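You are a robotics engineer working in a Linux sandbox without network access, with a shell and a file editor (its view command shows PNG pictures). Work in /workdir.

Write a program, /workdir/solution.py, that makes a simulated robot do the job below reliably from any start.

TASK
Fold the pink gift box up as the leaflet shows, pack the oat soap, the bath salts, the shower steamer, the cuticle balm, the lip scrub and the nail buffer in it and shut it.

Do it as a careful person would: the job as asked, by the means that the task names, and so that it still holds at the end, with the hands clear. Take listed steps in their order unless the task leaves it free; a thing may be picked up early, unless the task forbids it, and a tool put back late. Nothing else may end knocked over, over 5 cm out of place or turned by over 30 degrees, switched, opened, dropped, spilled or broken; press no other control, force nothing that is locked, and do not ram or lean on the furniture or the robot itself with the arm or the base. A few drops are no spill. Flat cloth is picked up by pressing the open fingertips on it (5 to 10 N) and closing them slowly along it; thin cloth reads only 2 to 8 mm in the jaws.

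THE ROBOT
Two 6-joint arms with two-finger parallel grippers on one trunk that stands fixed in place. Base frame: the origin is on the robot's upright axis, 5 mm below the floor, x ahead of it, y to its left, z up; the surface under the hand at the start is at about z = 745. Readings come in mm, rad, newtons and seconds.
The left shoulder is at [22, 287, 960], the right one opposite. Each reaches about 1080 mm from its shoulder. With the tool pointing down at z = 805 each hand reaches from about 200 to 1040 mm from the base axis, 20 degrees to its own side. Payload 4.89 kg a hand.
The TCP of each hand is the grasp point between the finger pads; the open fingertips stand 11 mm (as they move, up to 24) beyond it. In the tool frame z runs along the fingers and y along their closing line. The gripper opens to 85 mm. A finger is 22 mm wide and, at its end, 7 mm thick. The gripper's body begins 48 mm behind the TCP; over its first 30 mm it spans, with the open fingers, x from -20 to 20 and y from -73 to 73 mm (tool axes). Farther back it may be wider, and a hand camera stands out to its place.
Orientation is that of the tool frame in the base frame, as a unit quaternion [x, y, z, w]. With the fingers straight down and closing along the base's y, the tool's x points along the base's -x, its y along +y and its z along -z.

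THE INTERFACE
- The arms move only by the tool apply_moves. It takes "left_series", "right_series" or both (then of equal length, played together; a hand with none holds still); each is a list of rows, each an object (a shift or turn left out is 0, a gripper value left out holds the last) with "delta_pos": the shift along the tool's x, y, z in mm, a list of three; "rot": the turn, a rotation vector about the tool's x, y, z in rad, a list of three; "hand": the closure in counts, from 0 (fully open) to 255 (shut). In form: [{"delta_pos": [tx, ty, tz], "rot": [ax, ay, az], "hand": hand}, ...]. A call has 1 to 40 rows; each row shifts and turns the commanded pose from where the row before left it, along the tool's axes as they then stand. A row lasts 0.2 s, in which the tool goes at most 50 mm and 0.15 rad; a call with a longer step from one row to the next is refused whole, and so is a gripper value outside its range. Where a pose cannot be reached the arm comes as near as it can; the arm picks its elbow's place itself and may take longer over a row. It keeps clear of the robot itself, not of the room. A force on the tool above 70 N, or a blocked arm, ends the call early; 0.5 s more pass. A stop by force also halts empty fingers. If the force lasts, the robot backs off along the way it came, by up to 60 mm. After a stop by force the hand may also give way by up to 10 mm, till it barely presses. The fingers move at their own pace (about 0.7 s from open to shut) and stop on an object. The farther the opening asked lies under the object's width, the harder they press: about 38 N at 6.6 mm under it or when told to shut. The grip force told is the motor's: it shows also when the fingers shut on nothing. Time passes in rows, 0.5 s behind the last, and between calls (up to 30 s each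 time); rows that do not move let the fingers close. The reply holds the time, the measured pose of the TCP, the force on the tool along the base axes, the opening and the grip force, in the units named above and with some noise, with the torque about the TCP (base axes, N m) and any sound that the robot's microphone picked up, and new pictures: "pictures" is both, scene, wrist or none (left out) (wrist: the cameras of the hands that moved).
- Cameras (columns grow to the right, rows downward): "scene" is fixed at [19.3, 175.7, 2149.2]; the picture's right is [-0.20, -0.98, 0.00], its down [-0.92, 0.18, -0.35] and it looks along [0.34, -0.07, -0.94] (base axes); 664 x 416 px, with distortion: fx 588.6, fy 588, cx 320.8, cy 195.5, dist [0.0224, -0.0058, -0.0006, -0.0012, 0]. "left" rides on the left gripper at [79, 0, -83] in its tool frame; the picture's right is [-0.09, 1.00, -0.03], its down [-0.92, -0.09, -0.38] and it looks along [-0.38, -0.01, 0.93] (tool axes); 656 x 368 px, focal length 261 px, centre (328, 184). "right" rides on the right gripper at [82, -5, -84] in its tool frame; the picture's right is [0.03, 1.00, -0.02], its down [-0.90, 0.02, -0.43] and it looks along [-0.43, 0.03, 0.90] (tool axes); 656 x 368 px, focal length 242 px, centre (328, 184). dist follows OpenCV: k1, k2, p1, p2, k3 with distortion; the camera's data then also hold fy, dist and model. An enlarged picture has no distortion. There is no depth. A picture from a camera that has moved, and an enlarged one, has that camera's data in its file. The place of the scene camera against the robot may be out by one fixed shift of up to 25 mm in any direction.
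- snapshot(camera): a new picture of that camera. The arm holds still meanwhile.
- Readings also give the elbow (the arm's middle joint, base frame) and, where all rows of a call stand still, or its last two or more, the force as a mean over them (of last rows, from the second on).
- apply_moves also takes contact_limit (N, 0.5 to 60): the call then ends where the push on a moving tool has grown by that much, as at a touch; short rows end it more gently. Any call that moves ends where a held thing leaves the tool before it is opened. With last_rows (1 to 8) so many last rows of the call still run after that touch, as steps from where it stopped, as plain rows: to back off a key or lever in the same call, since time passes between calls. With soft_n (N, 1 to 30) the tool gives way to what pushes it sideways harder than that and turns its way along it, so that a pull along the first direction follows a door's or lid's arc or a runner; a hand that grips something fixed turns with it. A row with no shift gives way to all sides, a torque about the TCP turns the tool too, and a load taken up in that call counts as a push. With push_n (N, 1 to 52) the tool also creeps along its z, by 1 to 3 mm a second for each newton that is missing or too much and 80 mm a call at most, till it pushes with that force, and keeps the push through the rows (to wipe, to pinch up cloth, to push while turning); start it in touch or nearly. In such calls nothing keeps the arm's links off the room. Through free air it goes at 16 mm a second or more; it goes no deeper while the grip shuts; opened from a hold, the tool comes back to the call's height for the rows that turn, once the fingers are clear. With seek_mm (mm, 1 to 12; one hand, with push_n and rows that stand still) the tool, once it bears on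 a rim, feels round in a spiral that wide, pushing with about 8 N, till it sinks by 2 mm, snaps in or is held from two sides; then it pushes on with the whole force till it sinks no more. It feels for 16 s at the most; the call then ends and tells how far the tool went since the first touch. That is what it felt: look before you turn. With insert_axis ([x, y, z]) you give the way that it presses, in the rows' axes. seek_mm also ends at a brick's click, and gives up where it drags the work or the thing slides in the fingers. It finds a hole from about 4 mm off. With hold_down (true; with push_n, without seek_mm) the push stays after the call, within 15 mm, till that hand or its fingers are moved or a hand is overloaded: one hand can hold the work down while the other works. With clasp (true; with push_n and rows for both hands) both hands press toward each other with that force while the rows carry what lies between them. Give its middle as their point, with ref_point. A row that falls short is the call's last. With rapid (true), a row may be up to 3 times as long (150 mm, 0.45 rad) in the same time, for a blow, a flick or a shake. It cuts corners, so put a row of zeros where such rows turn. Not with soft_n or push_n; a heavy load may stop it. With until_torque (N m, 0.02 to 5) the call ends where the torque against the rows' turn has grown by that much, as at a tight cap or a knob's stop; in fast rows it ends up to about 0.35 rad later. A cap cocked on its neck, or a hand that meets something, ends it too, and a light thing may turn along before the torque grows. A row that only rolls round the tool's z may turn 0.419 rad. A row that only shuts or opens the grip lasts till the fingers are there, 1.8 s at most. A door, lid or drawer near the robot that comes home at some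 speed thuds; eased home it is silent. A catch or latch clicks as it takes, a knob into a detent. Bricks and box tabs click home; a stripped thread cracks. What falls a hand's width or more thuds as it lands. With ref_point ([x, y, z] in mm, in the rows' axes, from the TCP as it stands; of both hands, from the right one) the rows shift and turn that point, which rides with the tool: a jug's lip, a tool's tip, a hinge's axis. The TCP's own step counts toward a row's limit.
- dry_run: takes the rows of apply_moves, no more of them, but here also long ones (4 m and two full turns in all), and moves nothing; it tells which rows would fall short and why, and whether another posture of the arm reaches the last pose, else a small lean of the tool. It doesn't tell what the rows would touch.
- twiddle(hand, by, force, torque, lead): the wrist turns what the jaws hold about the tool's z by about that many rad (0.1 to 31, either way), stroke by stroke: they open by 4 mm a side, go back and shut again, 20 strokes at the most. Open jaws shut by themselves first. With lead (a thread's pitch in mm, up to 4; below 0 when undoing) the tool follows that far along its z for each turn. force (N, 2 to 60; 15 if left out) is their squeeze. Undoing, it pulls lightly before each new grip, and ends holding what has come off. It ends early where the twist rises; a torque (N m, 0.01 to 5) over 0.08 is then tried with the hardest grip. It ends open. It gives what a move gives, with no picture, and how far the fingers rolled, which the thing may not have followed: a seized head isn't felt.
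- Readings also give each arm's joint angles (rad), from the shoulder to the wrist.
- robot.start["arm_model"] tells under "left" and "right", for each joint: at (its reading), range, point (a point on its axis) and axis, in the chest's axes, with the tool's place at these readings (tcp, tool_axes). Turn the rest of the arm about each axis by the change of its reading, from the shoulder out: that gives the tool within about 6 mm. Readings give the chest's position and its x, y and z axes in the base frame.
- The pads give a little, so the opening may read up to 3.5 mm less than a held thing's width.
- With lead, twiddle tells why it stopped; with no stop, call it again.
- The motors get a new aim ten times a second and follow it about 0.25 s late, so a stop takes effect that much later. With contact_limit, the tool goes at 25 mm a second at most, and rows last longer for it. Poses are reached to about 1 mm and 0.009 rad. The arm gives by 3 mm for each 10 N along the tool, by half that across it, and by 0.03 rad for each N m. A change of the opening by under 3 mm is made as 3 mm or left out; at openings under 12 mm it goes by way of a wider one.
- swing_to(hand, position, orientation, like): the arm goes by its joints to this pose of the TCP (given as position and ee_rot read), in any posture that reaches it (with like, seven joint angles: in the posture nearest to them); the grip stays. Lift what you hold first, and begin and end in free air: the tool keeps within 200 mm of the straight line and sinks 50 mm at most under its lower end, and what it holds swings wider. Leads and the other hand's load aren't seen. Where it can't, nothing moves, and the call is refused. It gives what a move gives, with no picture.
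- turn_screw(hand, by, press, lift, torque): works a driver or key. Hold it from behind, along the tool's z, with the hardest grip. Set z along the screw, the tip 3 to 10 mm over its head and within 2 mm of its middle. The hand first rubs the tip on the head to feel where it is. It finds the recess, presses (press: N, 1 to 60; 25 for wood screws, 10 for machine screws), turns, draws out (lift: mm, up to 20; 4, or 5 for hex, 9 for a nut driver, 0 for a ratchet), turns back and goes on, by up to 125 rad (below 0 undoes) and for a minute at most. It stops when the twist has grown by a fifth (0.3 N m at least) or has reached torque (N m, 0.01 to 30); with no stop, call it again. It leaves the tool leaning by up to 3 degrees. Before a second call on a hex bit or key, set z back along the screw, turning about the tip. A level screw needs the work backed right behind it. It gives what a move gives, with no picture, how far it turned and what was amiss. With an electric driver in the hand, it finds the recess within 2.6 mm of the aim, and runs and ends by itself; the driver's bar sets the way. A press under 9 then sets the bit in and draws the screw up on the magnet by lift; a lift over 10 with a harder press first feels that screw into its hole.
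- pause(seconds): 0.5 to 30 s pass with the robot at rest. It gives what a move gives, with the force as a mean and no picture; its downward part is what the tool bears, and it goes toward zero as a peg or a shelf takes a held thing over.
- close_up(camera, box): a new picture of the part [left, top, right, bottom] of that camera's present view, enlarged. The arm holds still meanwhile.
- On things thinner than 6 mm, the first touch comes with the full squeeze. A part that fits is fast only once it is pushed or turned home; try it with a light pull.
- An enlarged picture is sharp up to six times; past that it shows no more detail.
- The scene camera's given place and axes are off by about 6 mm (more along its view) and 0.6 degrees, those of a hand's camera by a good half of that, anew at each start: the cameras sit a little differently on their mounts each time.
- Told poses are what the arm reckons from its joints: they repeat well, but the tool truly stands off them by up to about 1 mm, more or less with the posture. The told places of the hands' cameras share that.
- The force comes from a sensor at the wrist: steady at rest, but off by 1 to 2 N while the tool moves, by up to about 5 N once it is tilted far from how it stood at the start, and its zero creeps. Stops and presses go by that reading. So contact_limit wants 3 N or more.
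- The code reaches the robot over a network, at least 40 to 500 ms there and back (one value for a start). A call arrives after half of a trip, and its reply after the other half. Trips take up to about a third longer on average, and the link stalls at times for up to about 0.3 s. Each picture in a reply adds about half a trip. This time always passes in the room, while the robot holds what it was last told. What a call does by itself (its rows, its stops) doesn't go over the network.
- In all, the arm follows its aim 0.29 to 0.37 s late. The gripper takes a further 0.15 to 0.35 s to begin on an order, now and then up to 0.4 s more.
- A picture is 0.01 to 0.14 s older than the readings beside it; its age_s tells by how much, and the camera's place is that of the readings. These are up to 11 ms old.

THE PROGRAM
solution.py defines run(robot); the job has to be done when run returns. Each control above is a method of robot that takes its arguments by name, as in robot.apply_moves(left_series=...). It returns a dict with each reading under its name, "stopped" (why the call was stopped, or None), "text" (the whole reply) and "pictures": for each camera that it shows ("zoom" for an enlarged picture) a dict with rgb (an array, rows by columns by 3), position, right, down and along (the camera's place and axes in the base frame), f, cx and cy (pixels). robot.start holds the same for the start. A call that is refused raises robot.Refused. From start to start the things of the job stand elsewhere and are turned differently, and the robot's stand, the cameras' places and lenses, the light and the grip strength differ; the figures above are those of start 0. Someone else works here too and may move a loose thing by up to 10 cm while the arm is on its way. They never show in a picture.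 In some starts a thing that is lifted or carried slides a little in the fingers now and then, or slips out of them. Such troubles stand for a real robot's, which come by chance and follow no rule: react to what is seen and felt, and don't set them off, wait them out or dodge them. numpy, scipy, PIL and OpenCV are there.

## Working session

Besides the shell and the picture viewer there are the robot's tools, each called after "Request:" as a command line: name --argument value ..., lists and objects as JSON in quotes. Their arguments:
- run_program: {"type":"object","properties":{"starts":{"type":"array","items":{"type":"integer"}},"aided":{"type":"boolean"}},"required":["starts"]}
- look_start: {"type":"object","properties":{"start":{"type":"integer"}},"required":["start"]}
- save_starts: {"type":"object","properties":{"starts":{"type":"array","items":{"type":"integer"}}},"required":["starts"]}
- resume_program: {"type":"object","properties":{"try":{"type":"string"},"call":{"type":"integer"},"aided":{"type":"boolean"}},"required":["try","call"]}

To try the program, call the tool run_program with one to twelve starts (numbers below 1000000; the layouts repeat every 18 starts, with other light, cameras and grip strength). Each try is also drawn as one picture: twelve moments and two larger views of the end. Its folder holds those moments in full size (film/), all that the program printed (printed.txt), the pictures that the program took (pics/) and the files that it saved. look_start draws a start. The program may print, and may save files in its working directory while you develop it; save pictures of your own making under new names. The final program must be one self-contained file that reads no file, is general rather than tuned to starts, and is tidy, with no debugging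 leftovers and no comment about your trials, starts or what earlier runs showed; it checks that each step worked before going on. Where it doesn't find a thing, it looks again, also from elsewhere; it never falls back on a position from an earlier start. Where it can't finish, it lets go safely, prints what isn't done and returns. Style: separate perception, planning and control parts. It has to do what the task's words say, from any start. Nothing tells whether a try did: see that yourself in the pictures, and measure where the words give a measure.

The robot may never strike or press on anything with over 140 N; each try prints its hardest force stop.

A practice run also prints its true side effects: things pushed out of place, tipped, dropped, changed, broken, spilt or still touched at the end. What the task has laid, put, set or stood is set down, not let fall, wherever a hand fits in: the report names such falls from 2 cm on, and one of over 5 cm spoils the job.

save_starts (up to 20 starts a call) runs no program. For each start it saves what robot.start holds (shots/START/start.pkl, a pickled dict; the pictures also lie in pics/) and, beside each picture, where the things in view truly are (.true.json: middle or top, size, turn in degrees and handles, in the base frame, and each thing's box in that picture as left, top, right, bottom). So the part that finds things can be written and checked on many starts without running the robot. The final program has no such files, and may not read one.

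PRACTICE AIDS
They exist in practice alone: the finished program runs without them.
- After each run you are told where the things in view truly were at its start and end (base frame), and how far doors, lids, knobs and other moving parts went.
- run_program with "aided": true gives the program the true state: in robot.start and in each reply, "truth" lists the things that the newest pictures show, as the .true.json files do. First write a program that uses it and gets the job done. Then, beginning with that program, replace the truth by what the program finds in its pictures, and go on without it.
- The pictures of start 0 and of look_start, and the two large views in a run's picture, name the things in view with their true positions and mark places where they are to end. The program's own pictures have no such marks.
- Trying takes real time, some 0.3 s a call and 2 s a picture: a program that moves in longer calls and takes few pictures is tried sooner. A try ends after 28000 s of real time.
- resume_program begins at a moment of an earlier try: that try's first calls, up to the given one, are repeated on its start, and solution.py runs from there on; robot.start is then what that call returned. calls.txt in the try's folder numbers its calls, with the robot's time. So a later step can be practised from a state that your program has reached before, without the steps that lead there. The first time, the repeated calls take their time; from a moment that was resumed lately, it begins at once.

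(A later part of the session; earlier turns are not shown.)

```bash
cd /workdir && cat src/f_job.py
```

```text
# ============================================================================= job

TRIES = 4
BASE = Box.flat(0, 0, 0, 0)                 # for a hand that works in the base frame
CARRYING = RIM + GRIP_HEIGHT + 14           # the fingertips' height while they carry a thing


class Bench:
    """The arms at the table, and what is known of the box and of the things round it."""

    def __init__(self, robot):
        self.arms = Arms(robot)
        self.mounts = {hand: np.zeros(6) for hand in HANDS}
        self.box = Box.flat(550.0, 200.0, 742.0, 0.0)
        self.room = Room.around(self.box)
        self.things = {}
        self.busy = set()

    def travel(self, hand, goal, height=None):
        """Take a hand over everything, or at that height, to a pose; the other hand makes way if it is free."""
        level = self.room.level + height if height else max(self.box.bounds()[1][2], self.room.level + RIM) + 25
        other = OTHER[hand]
        for last_try in (False, False, True):
            path, clearance = route(self.room, hand, self.arms.aim[hand], goal, level, self.arms.aim[other])
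            if clearance < AMPLE and not self.busy:
                self.busy = {hand}
                self.park(other)
                self.busy = set()
                path, clearance = route(self.room, hand, self.arms.aim[hand], goal, level, self.arms.aim[other])
            if clearance <= 0:
                raise Setback(f"the {hand} hand has no free way")
            try:
                return self.arms.move({hand: path}, rest=1)
            except Setback:
                if last_try:
                    raise

    def park(self, hand):
        if np.linalg.norm(self.arms.aim[hand].p - self.room.rest(hand).p) > 20:
            self.travel(hand, self.room.rest(hand))

    def hands_up(self):
        """Let go, and lift the hands off the box, the higher one first."""
        self.busy = set()
        for hand in sorted(HANDS, key=lambda name: -self.arms.aim[name].p[2]):
            aim = self.arms.aim[hand]
            lacking = self.room.level + RIM + 15 - aim.point()[2]
            if lacking > 10:
                self.arms.move({hand: [aim.raised(lacking)]}, step=20)

    def view(self, hand):
        return View(hand, self.arms.picture(hand), self.mounts[hand], self.box)

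    def look(self, hand, target, height, yaw=0):
        self.travel(hand, viewpoint(self.room, hand, target, height, yaw))
        return self.view(hand)

    def find_blank(self):
        level = self.room.level
        self.arms.move({hand: [aim.raised(max(0, level + 370 - aim.p[2])).opened(0)]
                        for hand, aim in self.arms.aim.items()})
        self.arms.move({hand: [self.room.rest(hand)] for hand in HANDS})
        for x, y in ((550, 200), (400, 200), (720, 200), (550, 0), (550, 400)):
            view = self.look("left", vec(x, y, level), 500)
            box = search_box(view, Box.flat(x, y, level, 0), 350, range(-60, 61, 3))
            fit = fit_outline([view], box, {"x": 30, "y": 30, "z": 10, "yaw": 5})
            if fit.good:
                self.box, self.room = fit.box, Room.around(fit.box)
                return view
        raise Failure("the blank is not in sight")

    def survey(self):
        """Find the blank and the things, feel the table's level and learn how the cameras sit."""
        first = self.find_blank()
        self.perform(Task([Way(hand, Probe()) for hand in HANDS]), self.feel_level)
        for _ in range(TRIES):
            middle = self.box.point((0, 60, 0))
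            views = [self.look("left", middle, 360, yaw) for yaw in (-80, 0, 80)]
            views += [self.look("right", self.box.point((-30, -60, 0)), 360, yaw) for yaw in (90, 0, -50)]
            box = search_box(views[1], self.box, 130, range(-30, 31, 2))
            fit = fit_outline(views, box, {"x": 30, "y": 30, "yaw": 5}, self.mounts)
            if fit.good and fit.share > 0.85:
                break
        else:
            raise Failure("the views of the blank do not agree")
        self.box, self.mounts = fit.box, fit.mounts
        self.room = Room.around(self.box)._replace(far=free_depth([first] + views, self.box))
        self.look_for(list(KINDS))

    def feel_level(self, hand, probe):
        self.box["z"] += hand.touch(probe.at(0), 14) - CARD
        self.room = Room.around(self.box)

    def look_for(self, names):
        """Find these things, which lie beside the box, looking from one place after another."""
        known = [thing.top for thing in self.things.values()] or [self.box.origin - (0, 400, 0)]
        middle, found = vec(*np.mean(known, axis=0)[:2], self.room.level), {}
        self.park("left")
        for shift in ((0, 0), (120, 0), (-120, 0), (0, -200), (0, 200)):
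            target = middle + (*shift, 0)
            views = [self.look("right", target + (0, aside, 0), 360) for aside in (50, -50)]
            for name, thing in find_things(views, names, target, self.room.level + BOARD, 240, 0.3).items():
                found[name] = max(thing, found.get(name, thing), key=lambda t: t.score)
            if len(found) == len(names):
                self.things = found
                self.room = self.room._replace(things=np.array([thing.top for thing in found.values()]))
                return
        raise Failure(f"not in sight: {', '.join(sorted({*names} - {*found}))}")

    def inspect(self, y=0, **sought):
        """Look at the box from above its spine, to renew its place and folds; `sought` folds may lie in a range."""
        for aside, height, yaw in ((0, 320, 0), (0, 380, -60), (-60, 440, 40)):
            target = self.box.point((aside, y, 0))
            self.park("right")
            view = self.look("left", target, height, self.box["yaw"] + yaw)
            fit = locate(view, self.box, sought)
            if fit.good:
                moved, self.box = np.linalg.norm(fit.box.origin - self.box.origin), fit.box
                if moved < 30:
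                    return
        raise Failure("the box is not to be made out")

    def confirm(self, hand, strict=False):
        """Make sure, from where that hand is, that the box has not been moved, or else only a little."""
        rocked = self.box["floor"] > 0
        fit = fit_outline([self.view(hand)], self.box, {"x": 6, "y": 6, "yaw": 1.5, "floor": 5 if rocked else 0.1})
        shifted = fit.good and np.linalg.norm(fit.box.origin - self.box.origin) > 6
        if fit.share < 0.4 or (strict and shifted):
            raise Setback("the box is not where it was")
        if shifted or (fit.good and rocked):
            self.box = fit.box

    def perform(self, task, work, check=False):
        """Have one hand hold the box down, if the task asks for it, and the other do the work."""
        way, hold, margin = plan_task(self.room, self.box, task)
        if margin < -AMPLE:
            raise Failure("the hands have no room")
        try:
            holder = OTHER[way.hand]
            if hold:
                self.travel(holder, self.box.pose(hold.pose.raised(RIM + 15 + 3 * self.box["back wall"])))
                self.busy.add(holder)
                if hold.force:
                    self.hold_down(Hand(self.arms, self.box, Way(holder, None)), hold)
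            else:
                self.park(holder)
            self.travel(way.hand, self.box.pose(way.poses()[0]))
            self.busy.add(way.hand)
            if check:
                self.confirm(way.hand)
            work(Hand(self.arms, self.box, way), way.motion)
        except Setback:
            self.arms.move({way.hand: [self.arms.aim[way.hand].opened(20)]}, rest=2)
            raise
        finally:
            self.hands_up()

    def hold_down(self, hand, hold):
        height = hand.touch(hold.pose, 3)
        if height > 5:
            raise Setback("the holding hand did not come down on flat card")
        hand.press(hold.pose.raised(height), hold.force)
        if hold.pose.point()[1] > HALF_Y:
            self.box = self.box.but(LID_FLAT)


class Job(Bench):
    """The steps of the job; each one looks at its result and tries again if need be."""

    def attempt(self, task, work):
        """Do a task once, sliding the box first if it is out of reach; tells whether all went as planned."""
        try:
            if plan_task(self.room, self.box, task).margin < 0:
                self.make_room([task])
            self.perform(task, work, check=True)
            return True
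        except Setback as setback:
            print(f"setback: {setback}")
            return False

    def make_room(self, tasks):
        standing = [side for side in SIDES if self.box[f"{side} wall"] > 75]
        place = plan_place(self.room, self.box, tasks) if standing else self.box
        if place == self.box:
            return
        ways = [way._replace(cost=way.cost - comfort(self.room, way.hand, way.poses(), [place]).min())
                for way in pinch_task(standing, (0, -45, 45)).ways]
        try:
            self.perform(Task(ways), partial(pinch_wall, place=place), check=True)
            self.box = place
        except Setback as setback:
            print(f"setback: {setback}")
        self.inspect()

    def fold(self, name, wanted, plan, y=0, along=()):
        """Fold a panel till it rests between the wanted angles; `plan` gives the task and the work for a try."""
        for _ in range(TRIES):
            before = self.box
            done = self.attempt(*plan(self.box[name]))
            self.box = self.box.but({key: before[key] for key in LID_FLAT})
            if done:
                self.box = self.box.but({name: np.mean(wanted), **dict(along)})
            self.inspect(y, **{name: (-40 if "ear" in name else 0, wanted[1])})
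            if wanted[0] <= self.box[name] <= wanted[1]:
                return
        raise Failure(f"the {name} rests at {self.box[name]:.0f} degrees")

    def fold_sides(self):
        first = max(SIDES, key=lambda side: plan_task(self.room, self.box, wall_task(side)).margin)
        second, = {*SIDES} - {first}
        for side in (first, second):
            self.fold(f"{side} wall", (86, 100),
                      lambda start: (wall_task(side), partial(fold_flap, start=start, dwell=18)),
                      along={f"{side} {end} ear": SPLAY for end in ENDS})
            if side == first:
                self.make_room([wall_task(second), front_task(), roll_task()]
                               + [ear_task(*ear) for ear in itertools.product(SIDES, ENDS)])

    def fold_ears(self, end):
        for side in ("far", "near"):
            self.fold(f"{side} {end} ear", (60, 120), lambda start: (ear_task(side, end, start), turn_ear), 70 * ENDS[end])

    def square_sides(self):
        for side in SIDES:
            self.fold(f"{side} wall", (87, 92.5), lambda start: (pinch_task([side], [-50]), pinch_wall))

    def fold_front(self):
        self.fold("front wall", (29, 55), lambda start: (front_task(start), lift_edge))
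        self.square_sides()

        def roll_and_latch(hand, roll):
            roll_front(hand, roll)
            latch_front(hand, roll)

        self.attempt(roll_task(), roll_and_latch)
        self.box = self.box.but({"front wall": 90, "wall top": 90, "inner wall": 90})
        self.inspect()
        if not self.arms.clicks:
            raise Failure("the inner wall did not click home")

    def fold_back(self):
        self.make_room([tip_task(), wing_task("near"), wing_task("far"), tuck_task(), pack_task(), shut_task()])
        self.fold("back wall", (10, 34), lambda start: (tip_task(), pinch_wall), 200)

    def fold_lid_flaps(self):
        for side in ("far", "near"):
            self.fold(f"{side} wing", (87, 101),
                      lambda start: (wing_task(side), partial(fold_flap, start=start, dwell=12)), 220)
        self.fold("tuck flap", (60, 82), lambda start: (tuck_task(), partial(fold_flap, start=start, dwell=2 * (start > 8))), 220)

    def transfer(self, name, slot):
        others = [thing for thing in self.things.values() if thing.name != name]
        return plan_transfer(self.room, self.box, self.things[name], others, slot)

    def sight(self, name, slot):
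        """Look at a thing from just above it, to renew its place."""
        pick = self.transfer(name, slot).pick
        self.travel("right", pick.shifted(-75 * pick.R[:, 2]), CARRYING)
        found = find_things([self.view("right")], [name], self.things[name].top, self.room.level + BOARD, 25)
        if not found:
            raise Setback("it is not where it was")
        self.things.update(found)

    def pack_thing(self, name, slot):
        """Take a thing to its slot in the tray, or else back to where it was."""
        self.sight(name, slot)
        pick, put, _ = self.transfer(name, slot)
        hand, back = Hand(self.arms, BASE, Way("right", None)), -self.box.axes[:, 0]
        grip = pick_up(hand, pick, self.things[name].kind.width)
        try:
            self.travel("right", put.raised(CARRYING - GRIP_HEIGHT).opened(0), CARRYING)
            self.confirm("right", strict=True)
            put_down(hand, put, back)
        except Setback:
            if self.arms.holds("right"):
                self.travel("right", grip.raised(45).opened(0), CARRYING)
                put_down(hand, grip, 0 * back)
            raise

    def pack(self):
        self.look_for(list(KINDS))
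        ends = dict.fromkeys(ROWS, ROW_END)
        for _ in range(len(KINDS) + 2 * TRIES):
            slots = {name: vec(ends[y] - 0.52 * KINDS[name].length, y, CARD)
                     for y, names in ROWS.items() for name in names if name in self.things}
            name = max(slots, key=lambda n: self.transfer(n, slots[n]).score)
            try:
                self.pack_thing(name, slots[name])
                del self.things[name]
                ends[slots[name][1]] -= 1.04 * KINDS[name].length + 5
            except Setback as setback:
                print(f"setback with the {name}: {setback}")
                self.hands_up()
                self.inspect()
                self.look_for(list(self.things))
            if not self.things:
                return
        raise Failure(f"not packed: {', '.join(self.things)}")

    def shut(self):
        self.inspect(60)
        self.attempt(shut_task(), shut_lid)
        self.box = self.box.but({"back wall": 90, "lid": 90, "tuck flap": 90})
        self.inspect()

    def steps(self):
        return [("find the blank and the things", self.survey),
                ("fold the side walls up", self.fold_sides),
                ("turn the front ears in", partial(self.fold_ears, "front")),
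                ("fold the front wall over the ears", self.fold_front),
                ("turn the back ears in", partial(self.fold_ears, "back")),
                ("fold the back wall", self.fold_back),
                ("fold the lid's wings and tuck flap", self.fold_lid_flaps),
                ("pack the things", self.pack),
                ("shut the lid", self.shut)]

    def withdraw(self):
        self.hands_up()
        for hand in HANDS:
            self.park(hand)


def run(robot):
    job = Job(robot)
    steps = job.steps()
    try:
        while steps:
            steps[0][1]()
            print(f"done: {steps.pop(0)[0]}")
    except (Failure, robot.Refused) as reason:
        print(f"not done, because {reason}: {'; '.join(name for name, _ in steps)}")
    try:
        job.withdraw()
    except (Failure, robot.Refused) as reason:
        print(f"the hands stay where they are, because {reason}")
```

```bash
cd /workdir && cat src/e_control.py
```

```text
# ========================================================================= control

GIVE = vec(0.15, 0.15, 0.3)         # how far the arm gives for each newton, along the tool's axes
MOST_ROWS = 40
STANDOFF = 8.0                      # a fingertip comes down so far from the card's edge


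class Setback(Failure):
    """A motion did not go as planned; it is worth looking and trying again."""


def nearest_on_line(start, goal, point):
    way = goal.p - start.p
    return Pose(start.p + way * ((point - start.p) @ way) / max(way @ way, 1e-9), goal.R)


class Arms:
    """Both arms, with the poses that they were last told to keep."""

    def __init__(self, robot):
        self.robot, self.reading = robot, robot.start
        self.aim = {hand: self.pose(hand) for hand in HANDS}
        self.asked_gap = dict.fromkeys(HANDS, OPEN)
        self.clicks = 0

    def pose(self, hand):
        return Pose(vec(*self.reading[f"{hand}_position"]),
                    Rotation.from_quat(self.reading[f"{hand}_ee_rot"]).as_matrix())

    def force(self, hand):
        return vec(*self.reading[f"{hand}_ft_force"])

    def gap(self, hand):
        return self.reading[f"{hand}_finger_gap"]

    def holds(self, hand):
        return self.asked_gap[hand] == 0 and self.gap(hand) > 12

    def picture(self, hand):
        return self.robot.snapshot(camera=hand)["pictures"][hand]

    def wait(self, seconds):
        self.reading = self.robot.pause(seconds=seconds)

    def move(self, paths, step=45, swing=8.4, rest=0, limit=None):
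        """Follow the paths and rest some rows. With a limit, tell whether such a push ended the move."""
        tracks = {hand: track + track[-1:] * rest for hand, track in waypoints(self.aim, paths, step, swing).items()}
        hitches = 0
        while any(tracks.values()):
            starts = dict(self.aim)
            stopped = self._send({hand: track[:MOST_ROWS] for hand, track in tracks.items()}, limit)
            done = MOST_ROWS
            if stopped:
                self._take_up_again(tracks)
                harmless = "held thing" in stopped or any(f"({hand} hand)" in stopped for hand in {*HANDS} - {*tracks})
                if limit and "as was asked" in stopped:
                    for hand, track in tracks.items():
                        self.aim[hand] = nearest_on_line(starts[hand], track[-1], self.aim[hand].p)
                    return True
                hitches += 1
                if not harmless or hitches > 4:
                    raise Setback(stopped)
                row = re.search(r"row (\d+)", stopped)
                done = int(row[1]) - 1 if row else min(MOST_ROWS, *map(len, tracks.values())) - 1
            tracks = {hand: track[done:] for hand, track in tracks.items()}
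        self._check_arrival(paths)
        return False

    def _check_arrival(self, hands):
        """A row out of reach leaves the arm keeping another pose than it was told."""
        def astray(hand):
            offsets = [self.pose(hand).point(at) - self.aim[hand].point(at) for at in ((0, 0, 0), CAMERA)]
            return np.linalg.norm(offsets, axis=1).max() > 4 + 0.7 * np.linalg.norm(self.force(hand))

        if any(map(astray, hands)):
            self.wait(0.5)
        short = {hand: self.pose(hand) for hand in hands if astray(hand)}
        if short:
            self.aim.update(short)
            raise Setback("an arm fell short of its goal")

    def _send(self, tracks, limit):
        arguments = {"contact_limit": limit} if limit else {}
        for hand, track in tracks.items():
            arguments[f"{hand}_series"] = [self._row(hand, pose) for pose in track]
        self.reading = self.robot.apply_moves(**arguments)
        self.clicks += self.reading["text"].count("click")
        return self.reading["stopped"]

    def _row(self, hand, pose):
        aim, row = self.aim[hand], {}
        shift, by = (pose.p - aim.p) @ aim.R, Rotation.from_matrix(aim.R.T @ pose.R).as_rotvec()
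        if max(*abs(shift), *abs(by)) > 1e-6:
            row.update(delta_pos=shift.tolist(), rot=by.tolist())
        if pose.gap not in (None, aim.gap):
            row["hand"], self.asked_gap[hand] = round(255 * (1 - pose.gap / OPEN)), pose.gap
        self.aim[hand] = pose if "hand" in row else pose.opened(aim.gap)
        return row

    def _take_up_again(self, moved):
        """A stop makes both arms keep their measured poses, so a hand that pressed has to press anew."""
        before, self.aim = self.aim, {hand: self.pose(hand) for hand in HANDS}
        for hand in HANDS:
            if hand not in moved and np.linalg.norm(before[hand].p - self.aim[hand].p) > 2:
                self.move({hand: [before[hand]]}, step=3)


class Hand:
    """One hand at work on the box, with poses and forces in the box's frame."""

    def __init__(self, arms, box, way):
        self.arms, self.box, self.way, self.name = arms, box, way, way.hand
        self.zero = arms.force(self.name)

    def in_base(self, pose):
        return self.box.pose(self.way.pose(pose))

    def move(self, *poses, **how):
        return self.arms.move({self.name: [self.in_base(pose) for pose in poses]}, **how)

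    def ease(self, *poses):
        """Go slowly where nothing should be in the way."""
        if self.move(*poses, limit=7):
            raise Setback(f"the {self.name} hand met something")

    def force(self):
        return (self.arms.force(self.name) - self.zero) @ self.box.axes

    def beyond(self, pose):
        """From that pose to where the hand is."""
        return self.box.local(self.arms.pose(self.name).p) - pose.p

    def touch(self, pose, spare):
        """Feel for a surface, slowly within `spare` of the pose's height; gives how far over that it lies."""
        if not (self.move(pose.raised(spare), limit=7) or self.move(pose.raised(-spare - 4), step=1.8, limit=4)):
            raise Setback(f"the {self.name} hand felt nothing under it")
        return self.beyond(pose)[2]

    def press(self, pose, force):
        """From a pose in touch, press straight down with that force."""
        for gain in (1, 1.5, 1.5):
            excess = self.force() - (0, 0, force)
            if np.linalg.norm(excess) < 0.2 * force:
                break
            pose = pose.shifted(pose.R @ (gain * GIVE * (excess @ pose.R)))
            self.move(pose, step=3)


def feel_table(hand, motion, push):
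    """The table's height beside the card's edge, or a little under the card if that overhangs."""
    for z in (-1, -2, -3):
        hand.move(motion.on_edge(push, 0, z), step=1)
        if hand.force()[2] > 1.5:
            return hand.beyond(motion.on_edge(push, 0, 0))[2]
    return -1.0


def push_edge(hand, motion, push, table):
    """Bring the fingertip against the card's edge till it pushes hard enough to lift it, or give None.

    The tip hovers just over the table, since it would jam and judder if it slid on it.
    """
    z, touches = table + 0.4, 0
    hand.move(motion.on_edge(push - STANDOFF, 0, z + 1.5), motion.on_edge(push - 3, 0, z + 1.5), step=3)
    while push < 12 and touches < 6:
        hand.move(motion.on_edge(push, 0, z), step=2)
        ahead, down = hand.force() @ motion.outward, hand.force()[2]
        if ahead > motion.force - 1.2:
            return push, z
        touches += ahead > 4
        height = hand.beyond(motion.on_edge(push, 0, table))[2]
        z += 0.35 * (down - 0.5) if down > 1.5 else min(0, 0.4 - height)
        push += np.clip((motion.force - ahead) / 3, 0.7, 2)
    return (push, z) if touches == 6 else None


def follow_edge(hand, motion, push, z):
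    """Carry the edge along its arc at an even push; tells whether it is still on the finger."""
    for start, end in zip(motion.stages, motion.stages[1:]):
        outward = motion.on_edge(0, start, 0).p - motion.on_edge(1, start, 0).p
        more = np.clip((motion.force - hand.force() @ outward) / 4, -1.5, 1.5) if start else 0
        shares = np.linspace(0, 1, 2 + int((end - start) / 6))[1:]
        hand.move(*[motion.on_edge(push + more * s, start + (end - start) * s, z) for s in shares],
                  step=2.4 + start / 20)
        push += more
        carried = np.linalg.norm(hand.force()) > 2.5 and hand.force() @ outward > 1.5
        if not carried:
            break
    else:
        hand.arms.wait(motion.dwell)
    hand.move(motion.on_edge(push - 15, end, z))
    return carried


def lift_edge(hand, motion):
    """Lift a flat panel by its edge; gives how far that edge lay from where it was expected."""
    start = -1.0
    hand.move(motion.on_edge(-9, 0, 12), rest=2)
    hand.zero = hand.arms.force(hand.name)
    for _ in range(8):
        hand.move(motion.on_edge(start - 12, 0, 12), motion.on_edge(start - STANDOFF, 0, 3), step=25)
        pushing = push_edge(hand, motion, start, feel_table(hand, motion, start - STANDOFF))
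        if pushing:
            offset = hand.beyond(motion.on_edge(0, 0, 0))
            if follow_edge(hand, motion, *pushing):
                return motion.outward * (offset @ motion.outward) + (0, 0, max(offset[2], -1))
            start = -2 - offset @ motion.outward
    raise Setback("the card's edge kept slipping off the finger")


def fold_flap(hand, flap, start, dwell):
    if start < 8:
        flap = flap._replace(hinge=flap.hinge + lift_edge(hand, flap))
    hand.move(flap.on_edge(-12, 0, 12), flap.on_edge(-9, 0, 4), step=25)
    hand.move(*flap.folding(), rest=2)
    if dwell:
        hand.arms.wait(dwell)
    hand.move(*flap.leaving())


def turn_ear(hand, fork):
    hand.ease(fork.at(fork.start, 50))
    hand.move(fork.at(fork.start, 5), rest=1)
    hand.move(*fork.turning(fork.start, OVERFOLD))
    hand.arms.wait(14)
    hand.move(*fork.turning(OVERFOLD, 90))
    hand.move(fork.at(90, 20), fork.at(90, 20).raised(55))


def pinch_wall(hand, pinch, place=None):
    """Take a side wall, which sets it upright; tip the tray or slide the box by it, and let go."""
    hand.ease(pinch.at(36))
    hand.move(pinch.at(8), rest=1)
    hand.move(pinch.at(0), rest=3)
    if pinch.tipping:
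        hand.move(*pinch.tipped(), rest=5)
        hand.move(*pinch.tipped()[::-1])
    if place:
        hand.box = place
        hand.move(pinch.at(0), step=15, swing=3)
    hand.move(pinch.at(36), rest=1)
    hand.move(pinch.at(36).raised(65))


def roll_front(hand, roll):
    hand.move(*roll.raising(), step=15)
    for leg in roll.rolling():
        hand.move(*leg, step=6, swing=4.6, rest=1)
        if np.linalg.norm(hand.force()) > 28:
            raise Setback("the front wall jammed")
    hand.move(roll.leaving(15), rest=3)
    hand.move(roll.leaving(80))


def latch_front(hand, roll):
    """Press on the wall's top, harder each time, till both tabs of the inner wall have clicked home."""
    hand.move(roll.latching().raised(22), rest=3)
    resting = roll.latching().raised(hand.touch(roll.latching(), 3))
    for force in (12, 25, 45):
        hand.press(resting, force)
        hand.move(resting)
        if hand.arms.clicks >= 2:
            break
    hand.move(roll.latching().raised(30))


def pick_up(hand, pick, width):
    """Feel the ground on both sides of a thing, grip it and lift it; gives the pose that it was gripped in."""
    hand.move(pick.raised(60), pick.raised(35))
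    ground = hand.touch(pick.raised(FINGER * abs(pick.R[2, 0]) - GRIP_HEIGHT), 6)
    if ground > 6:
        raise Setback("a finger came down on something")
    grip = pick.raised(ground)
    hand.move(grip, step=5)
    hand.move(grip.opened(0), rest=2)
    if abs(hand.arms.gap(hand.name) / width - 1) > 0.25:
        hand.move(grip, rest=2)
        raise Setback("the grip was amiss")
    hand.move(grip.raised(45).opened(0), step=20)
    return grip


def put_down(hand, put, back):
    """Lower the held thing a little way back from its place, move it there just over the ground and let go."""
    for distance in (6, 16, 26):
        entry = put.shifted(distance * back).opened(0)
        hand.move(entry.raised(35), step=15)
        if not hand.arms.holds(hand.name):
            raise Setback("the thing slipped out")
        ground = hand.touch(entry, 5)
        if ground < 14:
            hand.move(entry.raised(ground + 1.5), put.raised(ground + 1).opened(0), step=4)
            hand.move(put.raised(ground + 1).opened(hand.arms.gap(hand.name) + 10), rest=2)
            hand.move(put.raised(70).opened(None), step=20)
            return
        hand.move(entry.raised(35), step=15)
    raise Setback("the thing came down on something")


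def shut_lid(hand, shut):
    guide = Hand(hand.arms, hand.box, Way(OTHER[hand.name], shut))
    rim = guide.touch(shut.guide(30), 3)
    guide.move(shut.guide(30, 2.8).raised(rim), step=2)
    hand.move(*shut.raising(), step=25)
    hand.move(*[shut.on_lid(angle) for angle in (10, 20, 30, 40, 50, 58)], step=15)
    for angle, tilt in ((60, 20), (63, 12), (68, 10), (73, 14), (78, 26)):
        hand.arms.move({hand.name: [hand.in_base(shut.on_lid(angle))],
                        guide.name: [guide.in_base(shut.guide(tilt, 2.8).raised(rim))]}, swing=4.6)
    guide.move(shut.guide(26).shifted((0, -3, 3)), shut.guide(26).shifted((0, -50, 30)))
    for angle in (83, 88, 90):
        hand.move(shut.on_lid(angle), step=4)
        if np.linalg.norm(hand.force()) > 12:
            break
    hand.arms.wait(8)
    hand.move(shut.on_lid(90).raised(60), step=15)
```

```bash
cd /workdir && cat src/d_planning.py
```

```text
# ======================================================== planning: reach and room

SHOULDERS = {"left": vec(60, 420, 960), "right": vec(60, -420, 960)}
RESTS = {"left": vec(500, 480, 430), "right": vec(430, -300, 360)}
UPPER_ARM, FOREARM, WRIST_ASIDE, WRIST_AHEAD, HAND_LENGTH = 425.0, 392.0, 134.0, 100.0, 242.0
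LIMB = 50.0             # an arm's radius
CAMERA = (80, 0, -83)
AMPLE = 20.0            # more room than this is no better

# A hand in its own frame: fingers, knuckles, links, body, camera, bracket, plug and wrist.
BLOCKS = np.array([[(-11, -16, -21), (11, 16, 24)], [(-20, -40, -45), (20, 40, -21)],
                   [(-20, -66, -78), (20, 66, -45)], [(-40, -40, -170), (40, 40, -70)],
                   [(70, -18, -117), (105, 18, -83)], [(30, -8, -135), (80, 8, -105)],
                   [(-56, -25, -120), (-30, 25, -80)], [(-50, -50, -310), (50, 50, -170)]], float)


def _block_points(step):
    points = []
    for low, high in BLOCKS:
        grid = np.array(list(itertools.product(*[np.linspace(a, b, 2 + int((b - a) / step))
                                                 for a, b in zip(low, high)])))
        points.append(grid[((grid == low) | (grid == high)).sum(axis=1) >= 2])
    return np.vstack(points)


HAND_EDGES, HAND_CORNERS = _block_points(18), _block_points(np.inf)


def stack(poses):
    return np.array([pose.p for pose in poses]), np.array([pose.R for pose in poses])


class Arm:
    """An arm's shape, and its slack to the limits of its joints, at many poses at once."""

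    def __init__(self, hand, p, R):
        self.p, self.R = p, R
        side, up = np.sign(SHOULDERS[hand][1]), vec(0, 0, 1)
        wrist = p - HAND_LENGTH * R[..., 2] - SHOULDERS[hand]
        radius = np.maximum(np.linalg.norm(wrist[..., :2], axis=-1), WRIST_ASIDE)
        heading = bearing(wrist) + side * np.degrees(np.arcsin(WRIST_ASIDE / radius))
        ahead = np.stack([cos(heading), sin(heading), 0 * heading], axis=-1)
        outboard = side * np.cross(up, ahead)
        link = side * np.cross(R[..., 2], outboard)
        link /= np.linalg.norm(link, axis=-1, keepdims=True)
        bend = wrist - WRIST_AHEAD * link
        end = bend + WRIST_ASIDE * outboard
        span = np.linalg.norm(end, axis=-1, keepdims=True)
        rise = np.arcsin(end[..., 2:] / span) + np.arccos(
            np.clip((UPPER_ARM ** 2 + span ** 2 - FOREARM ** 2) / (2 * UPPER_ARM * span), -1, 1))
        elbow = UPPER_ARM * (ahead * np.cos(rise) + up * np.sin(rise))
        roll = np.degrees(np.arccos(np.clip(-np.sum(link * R[..., 0], axis=-1), -1, 1)))
        self.yaw = heading + wrap(bearing(-R[..., 0]) - heading)
        self.slack = np.minimum(np.minimum(span[..., 0] - 150, 812 - span[..., 0]), 5 * (171 - roll))
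        self.balls = SHOULDERS[hand] + np.stack(
            [wrist, bend, (bend + end) / 2, end + 30 * outboard]
            + [end + (elbow - end) * share for share in np.linspace(0, 1, 6)]
            + [elbow * share - WRIST_ASIDE * outboard for share in (0, 0.3, 0.6, 1)], axis=-2)

    def points(self, local):
        return self.p[..., None, :] + local @ np.swapaxes(self.R, -1, -2)

    def distance(self, points, gap=0):
        """From the hand, opened so far, to the nearest of the points."""
        q = (points - self.p[..., None, :]) @ self.R
        half = np.diff(BLOCKS, axis=1)[:, 0] / 2
        half[:3, 1] += gap * vec(0.5, 0.3, 0.08)
        outside = np.maximum(abs(q[..., None, :] - BLOCKS.mean(axis=1)) - half, 0)
        return np.sqrt(np.einsum("...i,...i", outside, outside).min(axis=(-1, -2)))

    def clearance(self, other):
        """The least distance between this arm, at any of its poses, and the other at its one."""
        limbs = np.linalg.norm(self.balls[..., None, :] - other.balls, axis=-1).min() - 2 * LIMB
        return min(limbs, *(min(a.distance(b.points(HAND_EDGES)).min(), a.distance(b.balls[..., 1:, :]).min() - LIMB)
                            for a, b in ((self, other), (other, self))))


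class Room(NamedTuple):
    """The bounds of the work: the table's level, near edge and left end, the leaflet and the things."""
    level: float
    near: float
    far: float
    left: float
    things: np.ndarray = np.empty((0, 3))

    @classmethod
    def around(cls, box):
        _, (far, left, _) = box.bounds()
        return cls(box["z"], box["x"] - 120, far, left)

    def margin(self, arm):
        """How far the arm keeps from its own limits, the wall, the leaflet, its stand and the table."""
        def free(points, radius):
            x, y, height = points[..., 0], points[..., 1], points[..., 2] - self.level
            wall = self.left + 230 - y
            leaflet = np.maximum(self.far + 25 + 0.3 * height - x, height - 300)
            stand = np.maximum(x - 160, height - 70)
            return np.minimum(wall, np.minimum(leaflet, stand)).min(axis=-1) - radius

        table = arm.balls[..., 2].min(axis=-1) - self.level - LIMB - 20
        return np.min([arm.slack, table, free(arm.balls, LIMB), free(arm.points(HAND_CORNERS), 0)], axis=0)

    def spacing(self, box):
        """How far the box keeps from the table's edges, the leaflet and the things' board."""
        _, (far, left, _) = box.bounds()
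        spine = box.point([(0, -HALF_Y, 0), (0, LID_END, 0)])[:, 0].min()
        board = [a + (b - a) * share for a, b in itertools.combinations_with_replacement(self.things, 2)
                 for share in (0, 0.33, 0.67)]
        low, high = box.but({"x": 0, "y": 0, "yaw": 0}).bounds()
        local = box.local(np.reshape(board, (-1, 3)))
        apart = np.linalg.norm((local - np.clip(local, low, high))[:, :2], axis=1).min(initial=np.inf)
        return vec(self.far - far, self.left - left, spine - self.near - 50, apart - 80)

    def rest(self, hand):
        return Pose(RESTS[hand] + (0, 0, self.level), DOWN)


def viewpoint(room, hand, target, height, yaw=0):
    """A pose in which the hand's camera looks at the target, from as nearly above as the arm can."""
    slants = [(0, 0), *itertools.product(range(0, 360, 45), (8, 16, 24, 32))]
    poses = [tool(target + lean(*slant)[:, 2] * height, lean(*slant) @ rz(yaw) @ ry(12), CAMERA) for slant in slants]
    margins = np.minimum(room.margin(Arm(hand, *stack(poses))), AMPLE)
    return poses[np.argmax(margins - [0.5 * angle for _, angle in slants])]


def waypoints(starts, paths, step, swing):
    """The paths of one or both hands, cut into common rows of at most that step and swing."""
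    tracks = {hand: [starts[hand]] for hand in paths}
    for goals in zip(*paths.values()):
        legs = [(track, track[-1], goal, Rotation.from_matrix(track[-1].R.T @ goal.R).as_rotvec(degrees=True))
                for track, goal in zip(tracks.values(), goals)]
        count = 1 + int(max(max(np.linalg.norm(goal.p - start.p) / step, np.linalg.norm(by) / swing)
                            for _, start, goal, by in legs))
        for track, start, goal, by in legs:
            track += [Pose(start.p + (goal.p - start.p) * share, start.R @ turn(by, share), goal.gap)
                      for share in np.arange(1, count + 1) / count]
    return {hand: track[1:] for hand, track in tracks.items()}


def route(room, hand, start, goal, level, other):
    """A way up, across over that level and down, and how far it keeps from the other arm's pose."""
    def lifted(pose, z):
        return pose.raised(max(0, z - Arm(hand, pose.p, pose.R).points(HAND_CORNERS)[:, 2].min())).opened(None)

    def along(poses):
        return Arm(hand, *stack(waypoints({hand: poses[0]}, {hand: poses[1:]}, 30, 6)[hand]))

    upright = rz(Arm(hand, *stack([start, goal])).yaw.mean()) @ DOWN
    obstacle, options = Arm(OTHER[hand], other.p, other.R), []
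    for aside, extra in itertools.product((0, 120), (0, 80, 200)):
        first, last = lifted(start, level + extra), lifted(goal, level + extra)
        middle = (first.p + last.p) / 2 + (0, aside * np.sign(SHOULDERS[hand][1]), 0)
        for between in [[]] + [[Pose(middle, R)] for R in (upright, first.R, last.R)]:
            path = [first, *between, last.opened(goal.gap), goal]
            clearance = along([start] + path).clearance(obstacle)
            lack = min(clearance - AMPLE, 0) + min(room.margin(along(path[:-1])).min(), 0)
            if lack == 0:
                return path, clearance
            options.append((lack - 0.1 * len(options), path, clearance))
    return max(options, key=lambda option: option[0])[1:]


# ====================================================== planning: hands and places

class Way(NamedTuple):
    """A motion by one hand, which may be rolled half a turn, and what speaks against it."""
    hand: str
    motion: object
    flipped: bool = False
    cost: float = 0.0

    def pose(self, local):
        return local._replace(R=local.R @ rz(180)) if self.flipped else local

    def poses(self):
        return [self.pose(pose) for pose in self.motion.poses()]


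class Hold(NamedTuple):
    """A pose in which the other hand presses on the box meanwhile."""
    pose: Pose
    force: float
    cost: float = 0.0


class Task(NamedTuple):
    """The ways to do a step, the holds for it, and the folds that the box passes through."""
    ways: list
    holds: list = []
    passes: list = []


def either_roll(hand, motion, cost=0):
    ways = [Way(hand, motion, flipped) for flipped in (False, True)]
    return [way._replace(cost=cost + np.mean([abs(bearing(-pose.R[:, 0])) for pose in way.poses()]) / 45)
            for way in ways]


def presses(ys, xs=(0, -35, 35)):
    """Holds with the shut fingertips on the card, leaning any way with the camera aside or above."""
    holds = []
    for x, y, toward, tilt, camera in itertools.product(xs, ys, range(0, 360, 45), (20, 35), (0, 90, -90)):
        rotation = lean(toward, tilt) @ rz(toward + camera)
        corner = -np.sign(np.round((rotation @ DOWN)[2, :2], 2)) * (FINGER, 7)
        holds.append(Hold(tool((x, y, CARD), rotation, (*corner, TIP), 0), 32,
                          abs(x) / 20 + abs(y - ys[0]) / 60 + abs(wrap(toward + camera)) / 60))
    return holds


FLOOR_HOLDS, LID_HOLDS = presses((0, -35, 35, -65, 65)), presses((172, 215, 255, 290), (0, -35, 35, -65, 65))
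FRONT_HOLDS = presses((-165,), (-70, 70))
RIM_HOLDS = [Hold(tool((x, 2.5 - HALF_Y, RIM), rz(yaw), gap=0), 12, abs(x) / 30 + abs(yaw - 90) / 45)
             for x in (0, -55, 55) for yaw in (90, 0, -90)]


def folding(name, end, **others):
    return [{name: angle, **others} for angle in np.linspace(60, end, 5)]


def wall_task(side):
    outward = vec(SIDES[side], 0, 0)
    ways = [way for hand, y, cost in (("left", 45, 0), ("right", -45, 3))
            for way in either_roll(hand, Flap(outward * HALF_X + (0, y, 0), outward, HEIGHT, OVERFOLD), cost)]
    return Task(ways, FLOOR_HOLDS, folding(f"{side} wall", OVERFOLD))


def ear_task(side, end, start=SPLAY):
    nearer, holds = ("right", FLOOR_HOLDS + FRONT_HOLDS) if end == "front" else ("left", RIM_HOLDS)
    fork = Fork(SIDES[side], ENDS[end], start)
    return Task(either_roll(nearer, fork) + either_roll(OTHER[nearer], fork, 8), holds,
                folding(f"{side} {end} ear", OVERFOLD))


def front_task(start=0):
    return Task([way for sx in (-1, 1) for way in either_roll("right", FrontLift(vec(sx, 0, 0), 96 - start), 3 + 3 * sx)],
                FLOOR_HOLDS, [{}])


def pinch_task(sides, ys):
    return Task([way for hand in HANDS for side in sides for y in ys for way in either_roll(hand, Pinch(SIDES[side], y))])


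def roll_task():
    return Task(either_roll("right", Roll()), FLOOR_HOLDS, [{"front wall": 90, "wall top": 90}])


def tip_task():
    return Task([Way(hand, Pinch(sx, -20, 50, 88), cost=2 + 2 * sx + 4 * (hand == "left"))
                 for hand in HANDS for sx in (-1, 1)])


LID_FLAT = {"back wall": 0, "floor": 18}        # pressing the lid down rocks the tray up


def wing_task(side):
    outward = vec(SIDES[side], 0, 0)
    ways = [way for hand, y, cost in (("left", 272, 0), ("left", 215, 3), ("right", 215, 8))
            for way in either_roll(hand, Flap(outward * LID_X + (0, y, 0), outward, FLAP, OVERFOLD), cost)]
    return Task(ways, LID_HOLDS, folding(f"{side} wing", OVERFOLD, **LID_FLAT))


def tuck_task(end=136):
    return Task(either_roll("left", Flap(vec(0, LID_END, 0), vec(0, 1, 0), FLAP, end)), LID_HOLDS,
                folding("tuck flap", end, **LID_FLAT))


def pack_task():
    return Task([way for tilt in (0, 12, 24) for way in either_roll("right", Carry(tilt), tilt / 4)])


def shut_task():
    return Task([Way("left", Shut())], [Hold(Shut.guide(20), 0)])


def comfort(room, hand, poses, boxes):
    """The arm's margin in each of these poses (columns) for each place of the box (rows)."""
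    p, R = stack(poses)
    arm = Arm(hand, np.array([box.point(p) for box in boxes]), np.array([box.axes @ R for box in boxes]))
    return np.minimum(room.margin(arm), AMPLE)


class Plan(NamedTuple):
    way: Way
    hold: Optional[Hold]
    margin: float


def plan_task(room, box, task):
    """The way, and the hold for it, that leave the most room at the least cost."""
    margins = [comfort(room, way.hand, way.poses(), [box]).min() for way in task.ways]
    if not task.holds:
        return max((Plan(way, None, margin) for way, margin in zip(task.ways, margins)),
                   key=lambda plan: plan.margin - plan.way.cost)
    holding = {hand: comfort(room, OTHER[hand], [hold.pose for hold in task.holds], [box])[0] for hand in HANDS}
    options = [(min(margin, holding[way.hand][i]), way, hold)
               for way, margin in zip(task.ways, margins) for i, hold in enumerate(task.holds)]
    card = np.vstack([box.but(change).edges()[0] for change in task.passes] + [box.origin + 1e4])
    best, best_score = None, -np.inf
    for margin, way, hold in sorted(options, key=lambda option: option[1].cost + option[2].cost - option[0]):
        cost = way.cost + hold.cost
        if margin - cost <= best_score:
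            break
        holder = Arm(OTHER[way.hand], *box.pose(hold.pose)[:2])
        margin = min(margin, 4 * (holder.distance(card[card[:, 2] > box["z"] + hold.pose.point()[2] + 3]) - 6))
        if margin - cost > best_score:
            worker = Arm(way.hand, *stack([box.pose(pose) for pose in way.poses()]))
            margin = min(margin, 2 * (worker.clearance(holder) - 11))
        if margin - cost > best_score:
            best, best_score = Plan(way, hold, margin), margin - cost
    return best


def plan_place(room, box, tasks):
    """Where to slide the box so that the arms reach best, above all for the first of the tasks."""
    allowed = np.minimum(room.spacing(box), 0) - 1
    shifts = itertools.product(range(-140, 201, 20), range(-160, 121, 40), range(-24, 25, 8))
    places = [box.but({"x": box["x"] + x, "y": box["y"] + y, "yaw": box["yaw"] + by}) for x, y, by in shifts]
    places = [place for place in places if (room.spacing(place) >= allowed).all()]
    scores = -vec(*[np.linalg.norm(place.origin - box.origin) / 40 + abs(place["yaw"] - box["yaw"]) / 12
                    for place in places])
    scores[scores < 0] -= 3
    for task in tasks:
        holds = [hold.pose for hold in task.holds[::23]]
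        holding = {hand: comfort(room, OTHER[hand], holds, places).max(axis=1) if holds else AMPLE for hand in HANDS}
        best = np.max([np.minimum(comfort(room, way.hand, way.poses(), places).min(axis=1), holding[way.hand])
                       - way.cost for way in task.ways], axis=0)
        scores += best * (1.5 if task is tasks[0] else 0.5)
    return places[np.argmax(scores)]


class Transfer(NamedTuple):
    """The poses in which a thing is picked up and set down."""
    pick: Pose
    put: Pose
    score: float


def plan_transfer(room, box, thing, others, slot):
    """The grip across a thing that clears its neighbours and reaches the slot in the tray."""
    kind, gap = thing.kind, thing.kind.width * thing.scale + 16
    period = 15 if kind.round else 90 if kind.width == kind.length else 180
    foot = vec(*thing.top[:2], room.level + BOARD)
    neighbours = np.vstack([other.rim()[0] for other in others] + [foot + 1e4])
    walls = box.edges()[0]
    walls = walls[walls[:, 2] > box["z"] + 20]
    options = []
    for way in pack_task().ways:
        put = box.pose(way.pose(way.motion.at(slot, 0, gap - 8)))
        putting = Arm("right", put.p, put.R)
        margin = min(room.margin(putting), AMPLE) + min(putting.distance(walls), 5) - way.cost
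        picks = [way.pose(way.motion.at(foot, thing.yaw + by, gap)) for by in range(0, 360, period)]
        picking = Arm("right", *stack(picks))
        scores = (np.minimum(room.margin(picking), AMPLE) + 2 * np.minimum(picking.distance(neighbours, gap - 20), 14)
                  - abs(picking.yaw - putting.yaw) / 45)
        options.append(Transfer(picks[np.argmax(scores)], put, scores.max() + margin))
    return max(options, key=lambda transfer: transfer.score)
```

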